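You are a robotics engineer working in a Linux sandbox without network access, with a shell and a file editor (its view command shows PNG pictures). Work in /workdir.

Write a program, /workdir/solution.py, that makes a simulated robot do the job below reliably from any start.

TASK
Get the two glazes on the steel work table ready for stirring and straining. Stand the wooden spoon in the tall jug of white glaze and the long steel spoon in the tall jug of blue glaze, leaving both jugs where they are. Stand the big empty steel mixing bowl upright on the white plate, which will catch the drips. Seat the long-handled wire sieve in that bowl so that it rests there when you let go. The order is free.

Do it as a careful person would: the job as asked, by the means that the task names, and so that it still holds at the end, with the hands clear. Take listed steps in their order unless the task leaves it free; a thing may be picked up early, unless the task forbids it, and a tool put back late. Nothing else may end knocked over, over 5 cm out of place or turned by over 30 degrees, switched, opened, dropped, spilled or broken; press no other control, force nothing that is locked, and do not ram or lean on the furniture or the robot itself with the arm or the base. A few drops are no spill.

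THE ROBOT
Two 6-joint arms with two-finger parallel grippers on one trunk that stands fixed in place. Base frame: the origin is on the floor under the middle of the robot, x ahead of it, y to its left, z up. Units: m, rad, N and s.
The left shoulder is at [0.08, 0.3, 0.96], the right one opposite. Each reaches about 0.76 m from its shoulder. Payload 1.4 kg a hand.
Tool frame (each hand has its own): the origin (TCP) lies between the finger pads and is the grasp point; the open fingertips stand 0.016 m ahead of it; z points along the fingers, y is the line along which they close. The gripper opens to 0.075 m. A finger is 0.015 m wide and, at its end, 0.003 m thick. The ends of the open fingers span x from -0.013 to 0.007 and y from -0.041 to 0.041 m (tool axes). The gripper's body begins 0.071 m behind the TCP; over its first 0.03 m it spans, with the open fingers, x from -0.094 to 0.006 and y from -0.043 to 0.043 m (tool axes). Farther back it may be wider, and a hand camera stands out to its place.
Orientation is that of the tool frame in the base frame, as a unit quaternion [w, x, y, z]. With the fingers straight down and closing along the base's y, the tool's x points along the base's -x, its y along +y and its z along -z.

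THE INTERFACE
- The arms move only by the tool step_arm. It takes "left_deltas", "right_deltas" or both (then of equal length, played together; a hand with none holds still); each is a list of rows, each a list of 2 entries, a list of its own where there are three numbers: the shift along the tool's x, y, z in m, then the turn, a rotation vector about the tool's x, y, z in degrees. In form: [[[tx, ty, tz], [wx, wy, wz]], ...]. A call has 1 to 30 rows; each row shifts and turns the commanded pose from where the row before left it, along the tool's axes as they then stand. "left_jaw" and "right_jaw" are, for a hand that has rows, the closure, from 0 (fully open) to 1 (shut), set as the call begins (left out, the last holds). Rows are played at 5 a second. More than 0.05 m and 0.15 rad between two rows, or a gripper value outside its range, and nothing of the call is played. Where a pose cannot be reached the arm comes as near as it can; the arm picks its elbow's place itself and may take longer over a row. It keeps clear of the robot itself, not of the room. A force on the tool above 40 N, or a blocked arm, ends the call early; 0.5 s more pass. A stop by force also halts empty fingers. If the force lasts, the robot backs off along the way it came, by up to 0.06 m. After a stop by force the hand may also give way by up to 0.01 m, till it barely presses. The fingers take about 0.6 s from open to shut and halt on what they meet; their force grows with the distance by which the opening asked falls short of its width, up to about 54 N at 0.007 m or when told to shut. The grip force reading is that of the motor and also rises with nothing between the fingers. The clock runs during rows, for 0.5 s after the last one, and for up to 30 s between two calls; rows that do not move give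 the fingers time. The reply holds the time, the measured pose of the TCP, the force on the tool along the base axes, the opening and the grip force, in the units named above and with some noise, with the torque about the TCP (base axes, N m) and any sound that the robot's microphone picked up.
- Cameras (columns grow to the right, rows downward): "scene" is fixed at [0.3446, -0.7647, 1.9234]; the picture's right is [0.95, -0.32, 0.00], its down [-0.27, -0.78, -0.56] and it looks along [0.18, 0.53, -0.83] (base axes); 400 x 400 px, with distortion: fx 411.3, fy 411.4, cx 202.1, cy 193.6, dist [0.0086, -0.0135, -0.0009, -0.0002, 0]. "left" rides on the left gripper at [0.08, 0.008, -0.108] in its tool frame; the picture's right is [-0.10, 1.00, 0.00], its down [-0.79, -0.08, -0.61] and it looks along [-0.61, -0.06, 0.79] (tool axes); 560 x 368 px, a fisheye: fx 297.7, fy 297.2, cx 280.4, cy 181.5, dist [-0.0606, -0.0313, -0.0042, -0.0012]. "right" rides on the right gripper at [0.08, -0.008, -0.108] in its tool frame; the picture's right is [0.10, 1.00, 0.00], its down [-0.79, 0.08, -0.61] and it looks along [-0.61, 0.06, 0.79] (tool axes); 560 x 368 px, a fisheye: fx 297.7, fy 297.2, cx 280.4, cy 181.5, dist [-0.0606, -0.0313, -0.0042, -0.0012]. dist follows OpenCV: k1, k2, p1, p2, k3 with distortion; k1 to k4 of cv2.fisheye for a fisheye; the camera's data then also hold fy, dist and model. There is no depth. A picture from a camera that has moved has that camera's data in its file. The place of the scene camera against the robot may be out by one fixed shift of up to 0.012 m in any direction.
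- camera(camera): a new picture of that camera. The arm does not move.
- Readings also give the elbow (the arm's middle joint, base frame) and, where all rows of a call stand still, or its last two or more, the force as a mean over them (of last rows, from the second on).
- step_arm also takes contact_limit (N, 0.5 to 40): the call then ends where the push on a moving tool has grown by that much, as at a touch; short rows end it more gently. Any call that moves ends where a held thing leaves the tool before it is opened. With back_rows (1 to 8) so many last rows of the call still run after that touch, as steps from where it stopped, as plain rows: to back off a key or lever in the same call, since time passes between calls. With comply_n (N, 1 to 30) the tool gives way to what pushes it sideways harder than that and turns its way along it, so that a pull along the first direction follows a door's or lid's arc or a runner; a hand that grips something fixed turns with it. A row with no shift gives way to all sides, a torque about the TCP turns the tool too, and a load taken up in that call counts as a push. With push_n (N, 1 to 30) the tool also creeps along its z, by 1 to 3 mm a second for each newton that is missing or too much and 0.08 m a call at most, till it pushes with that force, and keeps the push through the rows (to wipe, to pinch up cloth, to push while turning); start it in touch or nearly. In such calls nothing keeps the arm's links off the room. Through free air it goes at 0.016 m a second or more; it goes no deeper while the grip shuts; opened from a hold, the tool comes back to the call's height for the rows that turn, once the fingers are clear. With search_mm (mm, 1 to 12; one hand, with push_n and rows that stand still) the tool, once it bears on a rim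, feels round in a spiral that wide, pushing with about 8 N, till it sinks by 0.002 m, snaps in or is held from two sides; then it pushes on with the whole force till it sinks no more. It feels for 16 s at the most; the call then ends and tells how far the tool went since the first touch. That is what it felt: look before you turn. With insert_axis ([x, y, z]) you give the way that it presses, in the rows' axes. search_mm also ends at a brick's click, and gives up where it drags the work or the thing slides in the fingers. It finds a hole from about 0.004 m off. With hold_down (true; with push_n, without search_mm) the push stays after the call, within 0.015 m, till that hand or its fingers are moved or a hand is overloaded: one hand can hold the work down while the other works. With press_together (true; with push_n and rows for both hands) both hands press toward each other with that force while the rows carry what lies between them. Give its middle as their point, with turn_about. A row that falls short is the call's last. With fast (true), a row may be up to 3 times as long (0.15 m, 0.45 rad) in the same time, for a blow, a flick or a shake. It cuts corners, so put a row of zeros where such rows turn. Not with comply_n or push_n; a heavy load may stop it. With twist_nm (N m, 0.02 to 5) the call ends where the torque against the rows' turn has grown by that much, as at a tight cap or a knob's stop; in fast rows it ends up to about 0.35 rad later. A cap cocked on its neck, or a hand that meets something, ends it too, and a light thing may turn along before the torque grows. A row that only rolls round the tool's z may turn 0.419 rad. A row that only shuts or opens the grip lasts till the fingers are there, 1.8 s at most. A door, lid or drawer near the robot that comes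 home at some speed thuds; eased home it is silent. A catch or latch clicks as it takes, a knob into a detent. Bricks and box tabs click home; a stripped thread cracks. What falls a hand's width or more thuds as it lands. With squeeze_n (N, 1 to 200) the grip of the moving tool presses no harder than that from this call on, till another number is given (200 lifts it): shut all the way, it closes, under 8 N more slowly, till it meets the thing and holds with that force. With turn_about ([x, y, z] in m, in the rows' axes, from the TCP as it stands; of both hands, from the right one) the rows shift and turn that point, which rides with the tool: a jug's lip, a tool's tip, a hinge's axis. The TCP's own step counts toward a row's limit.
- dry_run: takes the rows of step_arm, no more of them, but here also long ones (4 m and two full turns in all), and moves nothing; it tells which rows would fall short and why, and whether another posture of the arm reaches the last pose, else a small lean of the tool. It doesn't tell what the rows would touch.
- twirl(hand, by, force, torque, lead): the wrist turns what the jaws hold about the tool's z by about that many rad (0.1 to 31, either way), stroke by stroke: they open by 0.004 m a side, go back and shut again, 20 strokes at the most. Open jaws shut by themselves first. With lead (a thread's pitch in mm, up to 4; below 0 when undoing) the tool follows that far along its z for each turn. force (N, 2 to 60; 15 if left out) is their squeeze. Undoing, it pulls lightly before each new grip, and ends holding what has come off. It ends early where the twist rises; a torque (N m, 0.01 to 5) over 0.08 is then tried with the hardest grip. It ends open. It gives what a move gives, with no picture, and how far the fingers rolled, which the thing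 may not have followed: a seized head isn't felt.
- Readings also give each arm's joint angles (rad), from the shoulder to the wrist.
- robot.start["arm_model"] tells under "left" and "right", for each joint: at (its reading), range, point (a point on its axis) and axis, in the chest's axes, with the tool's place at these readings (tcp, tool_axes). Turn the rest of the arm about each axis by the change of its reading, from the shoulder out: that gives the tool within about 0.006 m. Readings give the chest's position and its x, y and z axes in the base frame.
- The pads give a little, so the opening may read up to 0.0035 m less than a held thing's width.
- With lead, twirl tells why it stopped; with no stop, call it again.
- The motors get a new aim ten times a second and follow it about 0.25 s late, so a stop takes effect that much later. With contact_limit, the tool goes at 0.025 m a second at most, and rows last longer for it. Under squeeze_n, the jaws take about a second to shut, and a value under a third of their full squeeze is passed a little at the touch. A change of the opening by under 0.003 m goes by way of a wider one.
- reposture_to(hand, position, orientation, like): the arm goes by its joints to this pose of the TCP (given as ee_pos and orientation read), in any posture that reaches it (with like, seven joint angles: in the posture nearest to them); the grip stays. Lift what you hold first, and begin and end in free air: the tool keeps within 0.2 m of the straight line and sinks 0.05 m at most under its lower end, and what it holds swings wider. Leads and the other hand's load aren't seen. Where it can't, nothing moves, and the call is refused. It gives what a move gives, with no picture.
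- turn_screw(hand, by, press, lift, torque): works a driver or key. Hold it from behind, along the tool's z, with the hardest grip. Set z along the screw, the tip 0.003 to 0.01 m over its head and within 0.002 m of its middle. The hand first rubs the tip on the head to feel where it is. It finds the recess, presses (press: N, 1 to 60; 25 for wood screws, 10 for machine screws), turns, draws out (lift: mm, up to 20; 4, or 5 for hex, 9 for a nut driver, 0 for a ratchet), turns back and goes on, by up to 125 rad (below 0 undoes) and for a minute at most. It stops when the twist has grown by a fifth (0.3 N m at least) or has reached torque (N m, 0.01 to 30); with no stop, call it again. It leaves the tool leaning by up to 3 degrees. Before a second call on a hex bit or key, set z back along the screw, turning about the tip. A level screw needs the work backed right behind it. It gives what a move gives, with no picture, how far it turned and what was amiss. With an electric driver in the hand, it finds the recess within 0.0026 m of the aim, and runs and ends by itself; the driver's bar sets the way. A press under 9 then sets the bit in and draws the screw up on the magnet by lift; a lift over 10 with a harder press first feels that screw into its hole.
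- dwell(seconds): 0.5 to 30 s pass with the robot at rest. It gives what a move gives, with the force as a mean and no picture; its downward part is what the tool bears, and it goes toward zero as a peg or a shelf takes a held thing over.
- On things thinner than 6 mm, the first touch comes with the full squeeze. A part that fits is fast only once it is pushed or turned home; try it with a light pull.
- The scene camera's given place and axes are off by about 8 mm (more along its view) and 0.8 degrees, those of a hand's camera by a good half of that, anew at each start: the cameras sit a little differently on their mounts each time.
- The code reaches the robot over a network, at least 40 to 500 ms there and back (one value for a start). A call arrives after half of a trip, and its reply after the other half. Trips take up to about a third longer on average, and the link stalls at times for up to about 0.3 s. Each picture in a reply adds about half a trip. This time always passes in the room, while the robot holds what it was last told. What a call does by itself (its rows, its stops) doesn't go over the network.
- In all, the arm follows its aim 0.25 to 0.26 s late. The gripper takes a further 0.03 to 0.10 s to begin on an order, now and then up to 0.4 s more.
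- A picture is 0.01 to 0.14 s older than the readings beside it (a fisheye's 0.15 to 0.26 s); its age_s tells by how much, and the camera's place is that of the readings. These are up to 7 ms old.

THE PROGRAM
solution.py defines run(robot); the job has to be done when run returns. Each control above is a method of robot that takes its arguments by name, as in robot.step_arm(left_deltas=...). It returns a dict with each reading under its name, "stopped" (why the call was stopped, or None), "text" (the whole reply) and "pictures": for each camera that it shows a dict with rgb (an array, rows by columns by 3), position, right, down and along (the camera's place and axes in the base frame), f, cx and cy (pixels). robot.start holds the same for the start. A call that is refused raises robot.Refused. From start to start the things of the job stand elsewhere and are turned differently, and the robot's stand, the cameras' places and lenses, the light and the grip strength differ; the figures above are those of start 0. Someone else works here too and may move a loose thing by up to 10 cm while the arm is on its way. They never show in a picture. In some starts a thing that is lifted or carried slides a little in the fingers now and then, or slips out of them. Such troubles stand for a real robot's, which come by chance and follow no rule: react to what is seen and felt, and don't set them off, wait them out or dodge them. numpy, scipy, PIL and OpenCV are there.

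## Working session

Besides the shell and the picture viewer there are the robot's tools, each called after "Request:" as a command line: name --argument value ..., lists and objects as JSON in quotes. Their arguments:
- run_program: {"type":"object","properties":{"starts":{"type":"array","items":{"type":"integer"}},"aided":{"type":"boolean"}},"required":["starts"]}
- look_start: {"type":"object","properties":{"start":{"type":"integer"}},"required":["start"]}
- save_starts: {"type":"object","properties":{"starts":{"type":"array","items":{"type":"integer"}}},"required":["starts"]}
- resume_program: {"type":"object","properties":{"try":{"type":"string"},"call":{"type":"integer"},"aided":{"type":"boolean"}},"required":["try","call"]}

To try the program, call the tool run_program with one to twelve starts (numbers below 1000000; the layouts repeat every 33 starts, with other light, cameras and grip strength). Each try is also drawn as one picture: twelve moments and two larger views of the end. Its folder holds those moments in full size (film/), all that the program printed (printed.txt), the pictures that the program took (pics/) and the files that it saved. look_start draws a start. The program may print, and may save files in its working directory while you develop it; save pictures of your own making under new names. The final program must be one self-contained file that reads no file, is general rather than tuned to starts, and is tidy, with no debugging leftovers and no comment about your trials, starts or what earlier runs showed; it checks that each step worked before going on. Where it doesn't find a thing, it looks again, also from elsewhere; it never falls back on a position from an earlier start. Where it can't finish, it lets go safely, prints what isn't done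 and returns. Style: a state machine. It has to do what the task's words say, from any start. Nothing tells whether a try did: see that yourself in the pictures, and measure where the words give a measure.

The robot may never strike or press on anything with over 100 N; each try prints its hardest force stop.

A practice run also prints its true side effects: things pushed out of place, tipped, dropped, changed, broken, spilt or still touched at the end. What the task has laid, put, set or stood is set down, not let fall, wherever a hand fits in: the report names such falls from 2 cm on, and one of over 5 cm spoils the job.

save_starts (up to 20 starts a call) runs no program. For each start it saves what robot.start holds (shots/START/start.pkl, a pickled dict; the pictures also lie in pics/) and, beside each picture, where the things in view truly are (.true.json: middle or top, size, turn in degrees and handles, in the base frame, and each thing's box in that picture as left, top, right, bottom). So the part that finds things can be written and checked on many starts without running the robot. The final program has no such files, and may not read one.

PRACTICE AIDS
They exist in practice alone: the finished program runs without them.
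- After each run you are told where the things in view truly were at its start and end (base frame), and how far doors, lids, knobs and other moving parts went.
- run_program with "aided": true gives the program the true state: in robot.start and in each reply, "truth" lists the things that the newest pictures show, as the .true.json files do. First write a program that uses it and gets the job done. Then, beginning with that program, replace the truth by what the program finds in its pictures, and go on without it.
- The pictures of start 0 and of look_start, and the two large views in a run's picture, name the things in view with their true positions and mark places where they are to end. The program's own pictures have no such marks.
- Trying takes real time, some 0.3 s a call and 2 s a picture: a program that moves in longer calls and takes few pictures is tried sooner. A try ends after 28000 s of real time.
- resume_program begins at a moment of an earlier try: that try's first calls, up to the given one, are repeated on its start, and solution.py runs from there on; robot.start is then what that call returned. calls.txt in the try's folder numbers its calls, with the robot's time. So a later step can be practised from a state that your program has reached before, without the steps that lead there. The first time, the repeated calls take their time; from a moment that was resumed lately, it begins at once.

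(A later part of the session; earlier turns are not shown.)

```bash
cd /workdir/dev; cat plan.py; cat dbg.py
```

```text
def handle_grasps(places, heights, leans, tilts, backwards):
    """Pinches from above on a handle along x. The hand leans toward +x; its camera looks from +x unless backwards."""
    return moved(places, 0, heights) @ turned(0, tilts) @ turned(1, leans) @ turned(2, 180 * backwards) @ turned(0, 180.0)


class Handling:
    """The ways to hold a thing and to set it down, each with its cost."""

    def __init__(self, grasps, grasp_costs, goals, goal_costs, opening, lift, drop, target, elbow=0.0):
        self.grasps, self.grasp_costs, self.goals, self.goal_costs = grasps, grasp_costs, goals, goal_costs
        self.opening, self.lift, self.drop, self.target, self.elbow = opening, lift, drop, target, elbow

    def above(self, arm, q):
        """The posture from which the thing is lowered to q."""
        return arm.raised(q, self.drop, self.elbow)

    def placings(self, arm, grasp):
        """For each goal, the posture and its cost."""
        postures, leeway = arm.solve(self.goals @ grasp)
        over = arm.raised(postures, self.drop + 0.03, self.elbow)
        return postures, self.goal_costs + cramp(np.minimum(leeway, arm.leeway(over)))


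def bowl_handling(room, loose):
    around, slant, side = grid(np.arange(0, 360, 10.0), np.arange(-15, 61, 7.5), (-90.0, 90.0))
    grasps = (turned(2, around) @ moved(0.1245, 0, 0.125) @ turned(1, 12.0) @ moved(0, 0, -0.017)
              @ turned(2, side) @ turned(1, slant) @ turned(0, 180.0))
    yaw, x, y = grid(np.arange(0, 360, 5.0), *[np.arange(-12, 13, 4.0) if loose else (0.0,)] * 2)
    tilt = np.hypot(x, y)
    goals = room.things[PLATE] @ moved(0, 0, 0.005 + 0.001 * tilt) @ turned(0, x) @ turned(1, y) @ turned(2, yaw)
    return Handling(grasps, (slant / 60) ** 2, goals, (tilt / 6) ** 2, 0.05, 0.07, 0.11, PLATE)


def spoon_grasps(name, places, leans, backwards):
    """The steel handle is flat and sinks to the table at its end, so there both fingertips must be down."""
    place, lean, tilt, backwards = grid(places, leans, (-15, -10, -6, -3, 0, 3, 6, 10, 15.0), backwards)
    most = 15.0 if name == WOODEN else np.interp(place, (0.16, 0.21, 0.23), (15, 4, 2))
    grasps = handle_grasps(LENGTH[name] / 2 - place, 0.0, lean, tilt, backwards)
    tips = apply(grasps, box_corners((-0.013, 0.007), (-0.02, 0.02), (0.016,)))
    grasps[:, 2, 3] += 0.0015 - tips[..., 2].min(1)
    return grasps[abs(tilt) <= most], ((lean / 40) ** 2 + 1.5 * (tilt / most) ** 2)[abs(tilt) <= most]


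def spoon_handling(room, name, loose):
    places, best = {WOODEN: ((0.23, 0.24, 0.25, 0.26), 0.25), STEEL: ((0.21, 0.22, 0.23), 0.222)}[name]
    grasps, costs = spoon_grasps(name, places, np.arange(-15, 31, 5.0), (0,))
    costs += ((LENGTH[name] / 2 - grasps[:, 0, 3] - best) / 0.018) ** 2
    around, lean, out, above = grid(np.arange(0, 360, 10.0), np.arange(-5, 21, 5.0), (-0.015, 0.0, 0.015),
                                    (0.0, 0.008, 0.016) if loose else (0.0,))
    goals = (room.things[TARGET[name]] @ turned(2, around) @ moved(out, 0, 0.009 + above) @ turned(1, 90 + lean)
             @ moved(-LENGTH[name] / 2, 0, -0.008))
    return Handling(grasps, costs, goals, ((lean - 12) / 20) ** 2 + 60 * above, 0.036, 0.06, 0.235, TARGET[name], 0.5)


def sieve_grasps(places, leans, tilts, backwards):
    place, lean, tilt, backwards = grid(places, leans, tilts, backwards)
    return handle_grasps(place, 0.079 - 0.1 * place, lean + 6, tilt, backwards), lean, tilt


def sieve_handling(room):
    grasps, lean, tilt = sieve_grasps((0.165,), np.arange(20, 51, 5.0), (-4.0, 0.0, 4.0), (0,))
    goals = room.things[BOWL] @ turned(2, np.arange(0, 360, 10.0)) @ SEAT
    return Handling(grasps, ((lean - 40) / 30) ** 2 + (tilt / 5) ** 2, goals, np.zeros(len(goals)), 0.06, 0.06, 0.13, BOWL)


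def handling(room, name, loose=False):
    """loose: with goals that allow for a thing that has shifted in the fingers."""
    if name in LENGTH:
        return spoon_handling(room, name, loose)
    return bowl_handling(room, loose) if name == BOWL else sieve_handling(room)


def turning_handling(arm, room, name, way):
    """Ways to slide a spoon or the sieve round on the table till the arm can take it up as way needs."""
    if name == SIEVE:
        grasps, lean, tilt = sieve_grasps((0.18, 0.2), np.arange(-30, 41, 10.0), np.arange(-20, 21, 5.0), (0, 1))
        costs, shifts = (lean / 60) ** 2 + (tilt / 20) ** 2, (0.0,)
    else:
        grasps, costs = spoon_grasps(name, np.arange(0.11, 0.22, 0.025), np.arange(-30, 31, 10.0), (0, 1))
        shifts = np.arange(-0.12, 0.13, 0.04)
    now, balls = room.things[name], SHAPES[name].balls
    x, y, yaw = grid(shifts, shifts, np.arange(-105, 106, 15.0))
    part = np.linspace(0, 1, 9)[:, None]
    sweep = moved(part * x, part * y, 0) @ now @ turned(2, part * yaw)
    points = apply(sweep, balls[:, :3])
    gaps = room.clearance(points, balls[:, 3], skip=(name,)).min(-1)
    front = points[..., balls[:, 2] < 0.02, 0].min(-1)
    free = (gaps[1:].min(0) >= np.minimum(gaps[0], 0.012)) & (front[-1] >= np.minimum(front[0], room.front()))
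    goals = sweep[-1, free]
    effort = crowding(gaps[-1, free] / 2) + (4 * np.hypot(x, y) + abs(yaw) / 300)[free]
    ahead = way.grasp_costs + [best_placing(arm, room, name, way, grasp)[0] for grasp in way.grasps]
    few = np.argsort(ahead)[:30]
    poses = goals[:, None] @ way.grasps[few]
    best = np.argsort(effort + (ahead[few] + cramp(arm.solve(poses)[1] - 0.1)).min(1))[:60]
    again = ahead[few] + picking_costs(arm, room, name, way, poses[best].reshape(-1, 4, 4), 0.1).reshape(-1, len(few))
    return Handling(grasps, costs, goals[best], effort[best] + again.min(1), way.opening, 0.06, 0.06, None)


def cramp(leeway):
    return np.where(leeway > 0.045, (np.maximum(0.25 - leeway, 0) / 0.17) ** 2, np.inf)


def crowding(gap):
    return np.where(gap > 0.002, (np.maximum(0.025 - gap, 0) / 0.012) ** 2, np.inf)


def held_balls(name, grasp):
    balls = SHAPES[name].balls
    return np.column_stack([apply(np.linalg.inv(grasp), balls[:, :3]), balls[:, 3]])


def best_placing(arm, room, name, way, grasp, like=None):
    """The cheapest way to set the thing down from this grasp: (cost, posture, goal). like: a posture to keep to."""
    (postures, costs), load = way.placings(arm, grasp), held_balls(name, grasp)
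    if like is not None:
        costs += 4 * ((postures - like) ** 2).sum(1)

    def tightness(q):
        points, radii = arm.balls(q, way.opening, load)
        gaps = room.clearance(points, radii, skip=(name,), hollow=(way.target,))
        if name not in LENGTH:
            mine = slice(-4 - len(load), -4)
            gaps[:, mine] = room.clearance(points[:, mine], radii[mine], skip=(name, way.target, PLATE))
        return crowding(gaps.min(1))

    few, best = np.argsort(costs)[:120], (np.inf, None, None)
    least = costs[few] + tightness(postures[few])
    for bound, i in sorted(zip(least, few))[:20]:
        if bound >= best[0]:
            break
        cost = costs[i] + tightness(np.linspace(postures[i], way.above(arm, postures[i]), int(way.drop / 0.025) + 2)).max()
        if cost < best[0]:
            best = (cost, postures[i], way.goals[i])
    return best


def picking_costs(arm, room, name, way, poses, spare=0.0):
    """What it costs the open hand to come down to each of these poses."""
    postures, leeway = arm.solve(poses)
    costs = cramp(leeway - spare)
    usable = np.isfinite(costs)
    points, radii = arm.balls(np.linspace(postures[usable], arm.raised(postures[usable], way.lift), 3), way.opening)
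    gaps = room.clearance(points, radii, skip=(name,)).min((0, 2))
    above = (points[0, :, :, 2] - radii - TABLE)[:, radii >= 0.005].min(1)
    costs[usable] += crowding(np.minimum(gaps, above + 0.01))
    return costs


def best_grasp(arm, room, name, way):
    """The cheapest grasp from which the thing can also be set down: (cost, grasp)."""
    own = SHAPES[name].distance(apply(way.grasps, HAND_BODY[:, :3]).reshape(-1, 3), True)
    costs = way.grasp_costs + crowding((own.reshape(-1, len(HAND_BODY)) - HAND_BODY[:, 3]).min(1) + 0.005)
    costs += picking_costs(arm, room, name, way, room.things[name] @ way.grasps)
    grasps, costs = way.grasps[np.isfinite(costs)], costs[np.isfinite(costs)]
    least, best = costs + way.placings(arm, grasps[:, None])[1].min(1, initial=np.inf), (np.inf, None)
    for i in np.argsort(least)[:60]:
        if least[i] >= best[0] - 0.1:
            break
        cost = costs[i] + best_placing(arm, room, name, way, grasps[i])[0]
        if cost < best[0]:
            best = (cost, grasps[i])
    return best


def route(arm, room, goal, skip=(), level=None):
    """Postures from the present one to the goal, round what is in the way. level: a tool direction to keep upright."""
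    t = np.linspace(0, 1, 25)[:, None]
    line = arm.posture() * (1 - t) + goal * t
    bumps = np.hstack([np.sin(np.pi * t) ** 0.7, np.sin(2 * np.pi * t)])

    def paths(rows):
        return line + bumps @ rows.reshape(-1, 2, 6)

    def gaps(q):
        points, radii = arm.balls(q, arm.jaw)
        return np.minimum(room.clearance(points, radii, skip), points[..., 2] - radii - TABLE).min(-1)

    def score(rows):
        q = paths(rows)
        cost = (np.maximum(0.04 - gaps(q), 0) ** 2).sum(1) * 3000 + (np.maximum(0.07 - arm.leeway(q), 0) ** 2).sum(1) * 3000
        if level is not None:
            cost += 10 * np.maximum(0.9 - (arm.tool_at(q)[..., :3, :3] @ level)[..., 2], 0).mean(1)
        return -cost - 8 * (np.diff(q, axis=1) ** 2 * [3, 3, 2, 1, 1, 0.5]).sum((1, 2))

    def safe(q, margin):
        first, last = gaps(q[[0, -1]])
        least = np.minimum(margin, np.minimum(first + 0.1 * t, last + 0.1 * (1 - t))[:, 0] - 0.008)
        return (gaps(q) >= least).all() and arm.leeway(q[1:]).min() > min(0.02, arm.leeway(q[0]))

    if safe(line, 0.04):
        return line[1:]
    for lift, rounds in ((0.3, 8), (0.7, 16)):
        best = paths(maximise(score, -lift * np.eye(12)[1], [0.2, 0.25, 0.25, 0.3, 0.2, 0.2] + [0.15] * 6, rounds, 72))[0]
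        if safe(best, 0.015):
            return best[1:]
    raise Setback("no free way for the arm")


# ---------------- development wrapper
import pickle, time
NAMES={'steel mixing bowl':(BOWL,0),'white plate':(PLATE,0),'sieve':(SIEVE,-0.061),'wooden spoon':(WOODEN,0),'serving spoon':(STEEL,0),'white glaze jug':(WHITE,0.0185),'blue glaze jug':(BLUE,0.0185)}
np.set_printoptions(precision=3,suppress=True,linewidth=200)
G=dict(n=0,truth={},t=0,last=None,rec=[],views={},fit=None)
def log(*a):
    with open('log.txt','a') as f: print(*a,file=f)
class Proxy:
    def __init__(s,r): s.r=r; s.start=r.start; s.Refused=r.Refused; s.note(r.start)
    def note(s,r):
        G['t']=r.get('time_s',G['t']); t=r.get('truth') or []
        if isinstance(t,dict): t=t.get('things',t)
        for a in t:
            if a['name'] in NAMES:
                n=NAMES[a['name']][0]; o=G['truth'].get(n); a=dict(a,n=G['n'])
                if o and n!=G.get('busy') and (np.linalg.norm(np.subtract(a['centre'],o['centre']))>0.004 or abs(a['yaw']-o['yaw'])>4): log('    !!MOVED',n,o['centre'],o['yaw'],o['tilt'],'->',a['centre'],a['yaw'],a['tilt'],'calls',o['n'],G['n'])
                G['truth'][n]=a
    def __getattr__(s,k):
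        def f(**kw):
            r=getattr(s.r,k)(**kw); G['n']+=1; s.note(r)
            snd=[(a,b) for a,b in r.items() if 'sound' in a or 'heard' in a]
            if r.get('stopped') or snd: log('    STOP',G['n'],str(r.get('stopped'))[:70],snd or '')
            return r
        return f
def err(name,F):
    t=G['truth'].get(name)
    if F is None: return 'None'
    o='at %s yaw %.0f tilt %.0f'%(F[:3,3],np.degrees(bearing(F[:3,0])),np.degrees(np.arccos(np.clip(F[2,2],-1,1))))
    if not t: return o
    off={v[0]:v[1] for v in NAMES.values()}[name]
    c=apply(F,np.array([[-off,0,t['size'][2]/2]]))[0]
    o+=' ERR %s'%((c-t['centre'])*1000).round()
    if 'handles' in t:
        h={WOODEN:(-0.059,0,0.006),STEEL:(-0.037,0,0.010),SIEVE:(0.169,0,0.061)}[name]
        o+=' h %s'%((apply(F,np.array([h]))[0]-t['handles'][0])*1000).round()
    return o+' true yaw %.0f tilt %.0f age %d'%(t['yaw'],t['tilt'],G['n']-t['n'])
def wrap(cls,name,after,before=None):
    f=getattr(cls,name)
    def g(s,*a,**k):
        b=before and before(s,*a,**k); r=f(s,*a,**k); after(s,r,b,*a,**k); return r
    setattr(cls,name,g)
def _look(s,r,b,arm=None): r.index=G['n']; r.camera=arm.hand if arm else 'scene'
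wrap(Eyes,'look',_look)
def _fit(s,r,b,*a,**k): G['fit']=r
wrap(Looks,'best_fit',_fit)
def _ev(s,r,b,*a): G['ev']=r
wrap(Looks,'evidence',_ev)
def keep(kind):
    def before(s,*a,**k):
        views=[x for x in a if isinstance(x,list)][0]; vs=[]
        for v in views:
            d={k:x for k,x in v.__dict__.items() if k not in('rgb','fields','free')}; d['free']=cv2.imencode('.png',v.free)[1]; vs.append(d)
        args=[(x.hand,x.tool(),x.reading('opening')) if isinstance(x,Arm) else x for x in a if not isinstance(x,list)]
        G['rec'].append(dict(kind=kind,n=G['n'],views=vs,args=args,things=dict(s.room.things),doubtful=set(s.room.doubtful),truth=dict(G['truth'])))
        return time.process_time()
    return before
def dt(b): return '%.1fs'%(time.process_time()-b)
wrap(Eyes,'search',lambda s,r,b,name,*a:log('  search',name,r,'%.2f'%G['fit'][1],err(name,s.room.things[name] if r else G['fit'][0]),dt(b)),keep('search'))
wrap(Eyes,'search_bottles',lambda s,r,b,*a:log('  bottles',*[f[:2,3] for f in s.room.bottles]),keep('bottles'))
wrap(Eyes,'recheck',lambda s,r,b,name,*a:log('  recheck',name,G['ev'].sum(-1).T.round().ravel(),'%.2f'%(G['ev'][0,0].sum()/(G['ev'][1,0].sum()+1e-6)),err(name,r)),keep('recheck'))
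def _held(s,r,b,arm,name,grasp,views):
    d=np.linalg.inv(grasp)@np.linalg.inv(G['fit'][0])@arm.tool(); d=np.linalg.inv(d)
    log('  held',name,'%.2f'%G['fit'][1],'shift',(d[:3,3]*1000).round(),'turn',np.degrees(rotvec(d[:3,:3])).round(),'open',arm.reading('opening'),err(name,G['fit'][0]),dt(b))
wrap(Eyes,'held',_held,keep('held'))
wrap(Eyes,'standing',lambda s,r,b,name,*a:log('  standing',name,'%.2f'%G['fit'][1],err(name,G['fit'][0])),keep('standing'))
wrap(Eyes,'seated',lambda s,r,b,*a:log('  seated','%.2f'%G['fit'][1],err(SIEVE,G['fit'][0])),keep('seated'))
wrap(Eyes,'align',lambda s,r,b,arm=None:log('  aligned',r.camera,(s.corrections[arm][:3,3]*1000).round(),np.degrees(rotvec(s.corrections[arm][:3,:3])).round(1)))
wrap(Arm,'calibrate',lambda s,r,b,v:log('  calibrated',s.hand,np.degrees(s.turn_error).round(1)))
wrap(Arm,'grip',lambda s,r,b,o:log('  grip',o,'->',s.reading('opening'),'call',G['n']))
wrap(Job,'plan',lambda s,r,b:log('  plan',r[0].hand,'TURN' if r[1].target is None else 'direct',r[2][:3,3],r[2][:3,2].round(2),np.degrees(r[0].solve(s.room.things[s.name]@r[2])[0]).round(),dt(b)),lambda s:time.process_time())
wrap(Job,'bring_over',lambda s,r,b:log('  over change %.2f'%r,np.degrees(s.placing).round(),dt(b)),lambda s:time.process_time())
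def _state(k):
    def before(s):
        G['busy']=s.name if k in('carry','align','place','turn','verify') else None
        if k!='choose': log(k.upper(),s.name,'call',G['n'],'t',G['t'])
    wrap(Job,'on_'+k,lambda *a:None,before)
for _k in State:
    if _k is not State.END: _state(_k.name.lower())
_print=print
def print(*a,**k):
    if 'file' not in k: log('PRINT',*a)
    _print(*a,**k)
def run(robot):
    job=Job(Proxy(robot))
    try: job.run()
    finally:
        pickle.dump(G['rec'],open('rec.pkl','wb')); log('END',G['n'],G['t'],dict(job.tries),'cpu %.0f'%time.process_time())
```

```bash
cd /workdir/dev; cat job.py
```

```text
class State(enum.Enum):
    SURVEY = enum.auto()
    CHOOSE = enum.auto()
    LOCATE = enum.auto()
    APPROACH = enum.auto()
    GRASP = enum.auto()
    TURN = enum.auto()
    CARRY = enum.auto()
    ALIGN = enum.auto()
    PLACE = enum.auto()
    VERIFY = enum.auto()
    RECOVER = enum.auto()
    REVIEW = enum.auto()
    FINISH = enum.auto()
    END = enum.auto()


NARROW = 0.004
HELD = {BOWL: (0.003, 0.025), WOODEN: (0.006, 0.02), STEEL: (0.0007, 0.02), SIEVE: (0.014, 0.033)}
SWEEP = {"right": (-55, -30, -5, 20, 45), "left": (50, 25, 0, -28)}
MOST_TRIES = 8


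class Job:
    """The state machine. Each state is a method that returns the next state or raises Setback."""

    def __init__(self, robot):
        self.arms, self.room = [Arm(robot, "right"), Arm(robot, "left")], Room()
        self.eyes = Eyes(robot, self.arms, self.room)
        self.tries, self.queried, self.reviewed = collections.Counter(), {}, False
        self.arm, self.name, self.way, self.grasp, self.placing = self.arms[0], None, None, None, None
        self.trail = []

    def run(self):
        state = State.SURVEY
        while state is not State.END:
            try:
                state = getattr(self, "on_" + state.name.lower())()
            except Setback as why:
                print(f"{state.name}: {why}")
                state = State.END if state is State.FINISH else State.CHOOSE if state is State.RECOVER else State.RECOVER
        for name, target in TARGET.items():
            if not self.room.settled(name):
                print(f"Not done: the {name} is not seen {'on' if target == PLATE else 'in'} the {target}.")

    def on_survey(self):
        for arm in self.arms:
            up = arm.solve(shifted(arm.home, UP * max(0.0, 1.0 - arm.home[2, 3])))[0]
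            self.move(arm, [up, arm.raised(up, 0.1), arm.inverse(arm.aim(45 * np.sign(arm.base[1]), 0.26, 1.2, 50, 0, 0))[0]], opening=NARROW)
        views = []
        for arm in self.arms:
            own = self.sweep(arm, SWEEP[arm.hand])
            arm.calibrate(own)
            views += own
        missing = [name for name in SURE if not self.eyes.search(name, views)]
        views.append(self.eyes.align())
        for arm in self.arms:
            self.eyes.align(arm)
        for name in missing:
            self.eyes.search(name, views)
        self.eyes.search_bottles(views)
        return State.CHOOSE

    def on_choose(self):
        left = [name for name in TARGET if not self.room.settled(name) and self.tries[name] < MOST_TRIES
                and (name != SIEVE or self.room.settled(BOWL))]
        if not left:
            return State.FINISH if self.reviewed else State.REVIEW
        self.name = min(left, key=lambda name: self.tries[name] // (MOST_TRIES // 2))
        self.tries[self.name] += 1
        return State.LOCATE

    def on_locate(self):
        for name in (BLUE, WHITE, TARGET[self.name], self.name):
            if name not in self.room.things or name in self.room.doubtful:
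                self.find(name)
        if self.room.settled(self.name) or (self.name == SIEVE and not self.room.settled(BOWL)):
            return State.CHOOSE
        return State.APPROACH

    def on_approach(self):
        self.arm, self.way, self.grasp = self.plan()
        arm = self.arm
        hover = arm.raised(self.picking(), self.way.lift)
        self.go(arm, hover, self.way.opening)
        arm.settle(hover)
        self.room.place(self.name, self.confirm(self.name, [self.eyes.look(arm), self.eyes.look()]))
        return State.GRASP

    def on_grasp(self):
        arm, name, q = self.arm, self.name, self.picking()
        arm.settle(arm.raised(q, self.way.lift))
        self.move(arm, [arm.trimmed(arm.raised(q, 0.02))], 0.015)
        arm.follow([arm.trimmed(arm.raised(q, -0.012 * (name in LENGTH)))], 0.006)
        if self.way.target is None and name == SIEVE:
            arm.grip(0.034)
            return State.TURN
        arm.grip(0.0)
        if not HELD[name][0] < arm.reading("opening") < HELD[name][1]:
            raise Setback(f"the fingers have not shut on the {name}")
        return State.CARRY if self.way.target else State.TURN

    def on_turn(self):
        arm, name, room = self.arm, self.name, self.room
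        goal = best_placing(arm, room, name, self.way, self.grasp)[2]
        if goal is None:
            raise Setback(f"no room to turn the {name}")
        height = 0.004 if name == SIEVE else 0.018
        path = arm.solve(blend(room.things[name], goal, np.linspace(0, 1, 7)) @ self.grasp)[0]
        stop = arm.follow([*arm.raised(path, height), path[-1]], 0.012)
        room.place(name, arm.tool() @ np.linalg.inv(self.grasp) if stop else goal)
        room.doubtful.add(name)
        self.let_go(0.08)
        return State.CHOOSE

    def on_carry(self):
        arm, name = self.arm, self.name
        self.trail = [self.picking()]
        self.room.doubtful.add(name)
        self.carry([arm.raised(arm.aimed(), self.way.lift + 0.04)], 0.012)
        self.placing = None
        self.bring_over()
        return State.ALIGN

    def on_align(self):
        arm, name = self.arm, self.name
        for _ in range(3):
            views = self.eyes.watch() + ([] if name == BOWL else [self.eyes.look(arm)])
            grasp = self.eyes.held(arm, name, self.grasp, views)
            if grasp is None:
                raise Setback(f"the {name} is not seen in the hand")
            self.grasp = grasp
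            load = apply(arm.tool(), held_balls(name, grasp)[:, :3])
            self.confirm(TARGET[name], [view.without([load]) for view in views])
            if self.bring_over() < 0.1:
                break
        return State.PLACE

    def on_place(self):
        arm, name, q = self.arm, self.name, self.placing
        arm.settle(self.way.above(arm, q), 0.004)
        self.carry([arm.trimmed(arm.raised(q, 0.035, self.way.elbow))], 0.02)
        self.room.place(name, arm.tool_at(q) @ np.linalg.inv(self.grasp))
        arm.follow([arm.trimmed(q)], 0.006) or arm.follow([arm.raised(q, -0.008)], 0.006)
        self.let_go(0.14 if name in LENGTH else 0.08)
        return State.VERIFY

    def on_verify(self):
        self.room.doubtful.add(self.name)
        self.eyes.check(self.name, self.look_at(TARGET[self.name], (-12, 12)))
        return State.CHOOSE

    def on_recover(self):
        arm = self.arm
        if self.trail and arm.reading("opening") > HELD[self.name][0]:
            nearest = np.linalg.norm(np.array(self.trail[1:]) - arm.posture(), axis=1).argmin()
            arm.follow(self.trail[nearest + 1:0:-1], 0.025) or arm.follow(self.trail[:1], 0.01)
        if self.name in self.room.things:
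            self.room.doubtful.add(self.name)
        self.let_go(max(TABLE + 0.25 - arm.tool()[2, 3], 0.01) / 2)
        return State.CHOOSE

    def on_review(self):
        self.reviewed = True
        settled = [name for name in TARGET if self.room.settled(name)]
        views = self.look_at(BLUE, (-25, 0, 25)) if settled else []
        for name in settled:
            self.eyes.check(name, views)
        return State.CHOOSE

    def on_finish(self):
        for arm in self.arms:
            self.go(arm, arm.parked)
        return State.END

    def plan(self):
        """The arm, the handling and the grasp for the present thing; it is turned first where that is easier."""
        room, name = self.room, self.name
        for arm in self.by_nearness(name):
            way = handling(room, name)
            cost, grasp = best_grasp(arm, room, name, way)
            if cost > 2.5 and name != BOWL and room.things[name][2, 2] > 0.98:
                turning = turning_handling(arm, room, name, way)
                turning_cost, turning_grasp = best_grasp(arm, room, name, turning)
                if turning_cost + self.tries[name] < cost:
                    way, grasp = turning, turning_grasp
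            if grasp is not None:
                return arm, way, grasp
        raise Setback(f"no way to take hold of the {name}")

    def confirm(self, name, views):
        """The thing's frame. Where it seems to have been moved it is sought anew, but only once for each place."""
        last, frame = self.room.things[name], self.eyes.recheck(name, views)
        if frame is None and np.linalg.norm(last[:3, 3] - self.queried.get(name, np.inf)) > 0.012:
            self.queried[name] = last[:3, 3]
            self.room.doubtful.add(name)
            raise Setback(f"the {name} is not where it was")
        return last if frame is None else frame

    def picking(self):
        return self.arm.solve(self.room.things[self.name] @ self.grasp)[0]

    def bring_over(self):
        """Carries the thing to above its target. Returns by how much the plan for setting it down has changed."""
        arm, name, before = self.arm, self.name, self.placing
        self.placing = best_placing(arm, self.room, name, handling(self.room, name, True), self.grasp, before)[1]
        if self.placing is None:
            raise Setback(f"no way to set the {name} down as it is held")
        change = np.inf if before is None else abs(self.placing - before).max()
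        if change >= 0.1:
            arm.load = held_balls(name, self.grasp)
            arm.load[:, 3] += 0.12 * np.linalg.norm(arm.load[:, :3], axis=1)
            level = None if name in LENGTH else self.grasp[2, :3]
            self.carry(route(arm, self.room, arm.raised(self.way.above(arm, self.placing), 0.03), (name,), level), 0.03)
        return change

    def carry(self, postures, step):
        self.trail += list(postures)
        self.move(self.arm, postures, step)
        if self.arm.reading("opening") < HELD[self.name][0]:
            raise Setback(f"the {self.name} has slipped out")

    def let_go(self, rise):
        arm = self.arm
        arm.load, self.trail = np.zeros((0, 4)), []
        arm.grip(self.way.opening if self.way else NARROW)
        arm.follow([arm.raised(arm.posture(), rise)], 0.015)

    def find(self, name):
        """Looks for the thing where it was last, then round that place, then over the whole table."""
        room, target = self.room, self.room.things.get(TARGET.get(name))
        rounds = [((-12, 12), 0.16), ((-35, -18, 0, 18, 35), 0.35)] if name in room.things else []
        for offsets, within in rounds + [(None, np.inf)]:
            views = self.look_at(name, offsets)
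            if self.eyes.search(name, views, within):
                return
            if target is not None and (offsets is None or np.linalg.norm((room.things[name] - target)[:2, 3]) < 0.15):
                self.eyes.check(name, views)
                if room.settled(name):
                    return
        room.things.pop(name, None)
        self.tries[self.name] += 2
        raise Setback(f"the {name} is nowhere to be seen")

    def look_at(self, name, offsets):
        """Views of a thing's place from these azimuths beside it; without offsets, of the whole table."""
        if offsets is None:
            views = [view for arm in self.arms for view in self.sweep(arm, np.add(SWEEP[arm.hand], 8))]
        else:
            arm = self.by_nearness(name)[0]
            views = self.sweep(arm, np.degrees(bearing(self.room.things[name][:3, 3] - arm.base)) + offsets)
        return views + [self.eyes.look()]

    def sweep(self, arm, azimuths):
        """Views from above with the camera on either side of the hand. The arm ends parked."""
        poses = [arm.aim(azimuth, 0.41, 1.28, 62, -18, -110) for azimuth in azimuths]
        poses.append(arm.aim(azimuths[-1], 0.3, 1.25, 50, 0, 0))
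        poses += [arm.aim(azimuth, 0.41, 1.28, 62, 18, 110) for azimuth in azimuths[::-1]]
        views = []
        for frame in poses:
            self.go(arm, arm.inverse(frame)[0], NARROW)
            views.append(self.eyes.look(arm))
        self.go(arm, arm.parked)
        return views

    def by_nearness(self, name):
        return sorted(self.arms, key=lambda arm: np.linalg.norm(self.room.things[name][:3, 3] - arm.base))

    def go(self, arm, posture, opening=None):
        """Takes an empty hand to the posture, with the other arm out of the way."""
        for other in self.arms:
            if other is not arm and not other.is_parked():
                self.move(other, route(other, self.room, other.parked))
        self.arm = arm
        self.move(arm, route(arm, self.room, posture), opening=opening)

    def move(self, arm, postures, step=0.04, **options):
        stop = arm.follow(postures, step, **options)
        if stop:
            raise Setback(stop)


def run(robot):
    Job(robot).run()
```

```bash
cd /workdir/dev; cat dv.py b_stand.py h4.py l2.sh mk.sh p1.py; ls /workdir; ls /workdir/runs 2>/dev/null | tail -20
```

```text
from common import *
import time
for f in ('core','shapes','vis','outl','eyes','arm','plan','job','aid'): exec(compile(open(f'/workdir/dev/{f}.py').read(),f+'.py','exec'))
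np.set_printoptions(precision=2,suppress=True,linewidth=200)
class Fake:
    def __init__(s,st): s.start=st
def pics(run,cam):
    d=glob.glob(f'/workdir/runs/{run}')[0]; out=[]
    for f in sorted(glob.glob(d+f'/pics/*_{cam}.png')):
        p=json.load(open(f[:-4]+'.json')); p['rgb']=np.ascontiguousarray(rd(f)); p['file']=f; out.append(p)
    return out
def draw(im,view,w,F,col,sc=1):
    a,b=(view.project(apply(F,w[:,k:k+3])) for k in (0,3))
    for p,q in zip((a+.5)*sc-.5,(b+.5)*sc-.5):
        if max(abs(p).max(),abs(q).max())<3000: cv2.line(im,tuple(np.int32(p*16)),tuple(np.int32(q*16)),col,1,cv2.LINE_AA,4)
SURV=(0,1,7,11,27,32,3,5,13,14,19,22,29,36)
def survey(s):
    st,tr=load(s); A={h:Arm(Fake(st),h) for h in ('right','left')}; V={}
    cf=f'/tmp/cal{s}.pkl'; C=pickle.load(open(cf,'rb')) if os.path.exists(cf) else {}
    run=[r for r in (f'008_start{s}',f'012_start{s}') if os.path.exists('/workdir/runs/'+r)][0]
    for h,a in A.items():
        a.reply={h+'_opening':0.004}
        if h in C: a.turn_error,a.mount=C[h]
        V[h]=[a.view(p) for p in pics(run,h)[1:]]
        if h not in C: a.calibrate(V[h]); C[h]=(a.turn_error,a.mount)
    pickle.dump(C,open(cf,'wb')); V['scene']=View(pics(run,'scene')[-1])
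    return st,tr,A,V
def records(run,kind=None):
    d=f'/workdir/runs/{run}'; out=[]
    for r in pickle.load(open(d+'/rec.pkl','rb')):
        if kind and r['kind']!=kind: continue
        r['run']=run; r['load']=lambda r=r:[mkview(d,v) for v in r['views']]; out.append(r)
    return out
def mkview(d,v):
    w=View.__new__(View); w.__dict__.update(v); w.free=cv2.imdecode(v['free'],0); w.fields={}
    cams=[int(l.split()[0]) for l in open(d+'/calls.txt') if l.split()[-1]=='camera']
    files=[f for f in sorted(glob.glob(d+'/pics/*.png'),key=lambda f:int(os.path.basename(f).split('_')[0])) if not os.path.basename(f).startswith('000')]
    w.file=files[cams.index(v['index'])]; assert v['camera'] in w.file
    w.rgb=np.ascontiguousarray(rd(w.file)); return w
def shown(v,sc=1):
    im=v.rgb.copy(); im[v.free==0]=(im[v.free==0]*0.6+[0,0,90]).astype(np.uint8); return cv2.resize(im,None,fx=sc,fy=sc,interpolation=cv2.INTER_CUBIC)
class Hand:
    def __init__(s,a): s.hand,s.T,s.o=a
    def tool(s): return s.T
    def reading(s,k): return s.o
def eyes_for(r):
    e=Eyes.__new__(Eyes); e.room=Room(); e.room.things=dict(r['things']); e.room.doubtful=set(r['doubtful']); st,_=load(0); e.arms=[Arm(Fake(st),h) for h in('right','left')]; return e
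def edges(name): return LOOKS[name].probes[LOOKS[name].probes[:,7]==0]
OFF={v[0]:v[1] for v in NAMES.values()}
HND={WOODEN:(-0.059,0,0.006),STEEL:(-0.037,0,0.010),SIEVE:(0.169,0,0.061)}
def perr(name,F,t):
    """error (mm) of centre and, for handled things, of the far end"""
    c=apply(F,np.array([[-OFF[name],0,t['size'][2]/2]]))[0]-t['centre']
    if name not in HND: return c*1000,c*1000
    h=apply(F,np.array([HND[name]]))[0]-t['handles'][0]
    k=(LENGTH[name]/2/-HND[name][0]) if name in LENGTH else 0.061/0.108
    return c*1000,(c+(c-h)*k)*1000
def corr_of(run):
    out={}
    for l in open(f'/workdir/runs/{run}/log.txt'):
        if 'aligned' in l:
            a=[np.array(x.split(']')[0].split(),float) for x in l.split('[')[1:]]; out[l.split()[1]]=pose(a[0]/1000,rot(np.radians(a[1])))
    return out
from dv import *
import sys
bf=Looks.best_fit; last={}
def spy(s,*a,**k): last['r']=bf(s,*a,**k); return last['r']
Looks.best_fit=spy
RUNS=sys.argv[1].split(',') if len(sys.argv)>1 and ',' in sys.argv[1] else sorted(os.path.basename(d) for d in glob.glob('/workdir/runs/'+sys.argv[1]) if os.path.exists(d+'/rec.pkl'))
name=STEEL if sys.argv[2]=='s' else WOODEN
head=np.array([(0.068,-0.008,0.008),(0.068,0.008,0.008),(0.062,0,0.01),(0.072,0,0.006)]*2)
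off=np.repeat([[0,0,0.03],[0,0,-0.03]],4,0)
V={'old':Looks(handle_parts(name,4)[:3]),
   'head':Looks(handle_parts(name,4)[:3]+[steps(BUSY,head,head+off)]),
   'head2':Looks(handle_parts(name,3)[:2]+[steps(BUSY,head[:4],(head+off)[:4]),steps(BUSY,head[4:],(head+off)[4:])]),
   'head3':Looks(handle_parts(name,3)+[steps(BUSY,np.tile(head,(2,1)),np.vstack([head+off,head+off[:,[0,2,1]]*1.2]))])}
if name==WOODEN: V={'old':V['old']}
res=collections.defaultdict(list)
for run in RUNS:
    seen=set()
    for r in records(run):
        if r['kind'] not in('standing','search') or len(r['views'])<6 or len(r['views'])>13 or r['n'] in seen or TARGET[name] not in r['things']: continue
        t=r['truth'][name]; pos=t['centre'][2]>1.0
        if r['kind']=='search' and (r['args'][0]!=BOWL or r['truth'][BOWL]['centre'][1]<0): continue
        seen.add(r['n']); vs=r['load'](); e=eyes_for(r); o=f"{run} {r['n']} {r['kind']} {str(r['args'][0])[:6]} {'POS' if pos else 'neg'}"
        for k,L in V.items():
            STANDING_LOOKS[name]=L; e.standing(name,vs); F,b=last['r']; o+=' | %.2f'%b
            if pos: o+=' %3.0f'%np.linalg.norm(perr(name,F,t)[0])
            res[k,pos].append(b)
        print(o)
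for k in V: print(k,np.sort(res[k,True]),np.sort(res[k,False])[::-1][:6])
from dv import *
import sys
bf=Looks.best_fit; last={}
def spy(s,*a,**k): last['r']=bf(s,*a,**k); return last['r']
Looks.best_fit=spy
for name in (BOWL,WOODEN,STEEL,SIEVE):
  for run in sys.argv[1].split(','):
    for r in [r for r in records(run,'held') if r['args'][1]==name][:2]:
        vs=r['load'](); hand=Hand(r['args'][0]); g=r['args'][2]; e=eyes_for(r); t=r['truth'][name]
        other=[v for v in vs if v.camera not in('scene',hand.hand)]; base=[v for v in vs if v not in other and not(name==BOWL and v.fisheye)]
        sets=[base]
        if other:
            u=copy.copy(other[0]); u.frame=u.frame@np.linalg.inv(corr_of(run)[u.camera]); u.fields={}
            sets+=[base+other,base+[u]]
        o=f"{run[-7:]} {name[:6]} nom {perr(name,hand.tool()@np.linalg.inv(g),t)[1].round()}"
        for s in sets:
            e.held(hand,name,g,s); F,b=last['r']; o+=' | %.2f %s'%(b,perr(name,F,t)[1].round())
            if name==BOWL: o+=' t%+.0f'%(np.degrees(np.arccos(F[2,2]))-t['tilt'])
        print(o.replace('.]',']').replace('. ',' '))
#!/bin/bash
sed -E 's/ +/ /g; s/ true yaw/ T/; s/mixing //g; s/ spoon//g; s/ age 0//; s/ t [0-9.]+$//; s/([0-9])\.([] ])/\1\2/g; s/\[ /[/g; s/ [0-9.]+s$//' "$@" | grep -v -E "^(LOCATE|GRASP|CARRY|ALIGN|PLACE|VERIFY|RECOVER)" | cut -c1-170
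#!/bin/bash
cd /workdir/dev
cat "$@" > ../solution.py
from dv import *
import sys
for s in map(int,sys.argv[1:]):
    st,tr=load(s); room=truth_room(tr); R=Arm(Fake(st),'right'); L=Arm(Fake(st),'left')
    if PLATE not in room.things: room.place(PLATE,moved(.465,.11,.9))
    for name,arm,mk in ((BOWL,R,lambda:handling(room,BOWL)),(WOODEN,R,lambda:handling(room,WOODEN)),(STEEL,R,lambda:handling(room,STEEL)),(SIEVE,L,lambda:sieve_handling(room))):
      for k in range(2):
        t=time.time(); way=mk(); c,g=best_grasp(arm,room,name,way); tag=''
        if c>2.5 and name!=BOWL: print('  direct',c)
        if c>2.5 and name!=BOWL: way=turning_handling(arm,room,name,way); c,g=best_grasp(arm,room,name,way); tag='TURN'
        F=room.things[name]
        if g is None: print(s,name,'NONE',F[:2,3],np.degrees(bearing(F[:3,0])).round()); break
        c2,q,goal=best_placing(arm,room,name,way,g); q0=arm.solve(F@g)[0]
        print(s,name,tag,'%.2f %.2f'%(c,c2),F[:2,3],np.degrees(bearing(F[:3,0])).round(),(g[:3,3]*1000).round(),g[:3,2].round(2),g[0,0].round(1),np.degrees(q0).round(),np.degrees(q).round(),goal[:2,3],np.degrees(bearing(goal[:3,0])).round(),'%.1fs'%(time.time()-t))
        if not tag: break
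        room.place(name,goal)
      if name==BOWL: room.place(BOWL,room.things[PLATE]@moved(0,0,.005))
      elif name in LENGTH: room.place(name,room.things[TARGET[name]]@turned(2,np.degrees(bearing(goal[:3,2])-bearing(room.things[TARGET[name]][:3,0])))@moved(-0.03,0,0.009)@turned(1,115.0)@moved(-LENGTH[name]/2,0,0))
dev
pics
runs
shots
solution.py
start0
011_start27
011_start3
011_start4
011_start5
012_start13
012_start14
012_start19
012_start22
012_start29
012_start3
012_start36
012_start5
013_start2
013_start27
013_start5
014_start37
014_start38
014_start60
014_start65
015_start0
```

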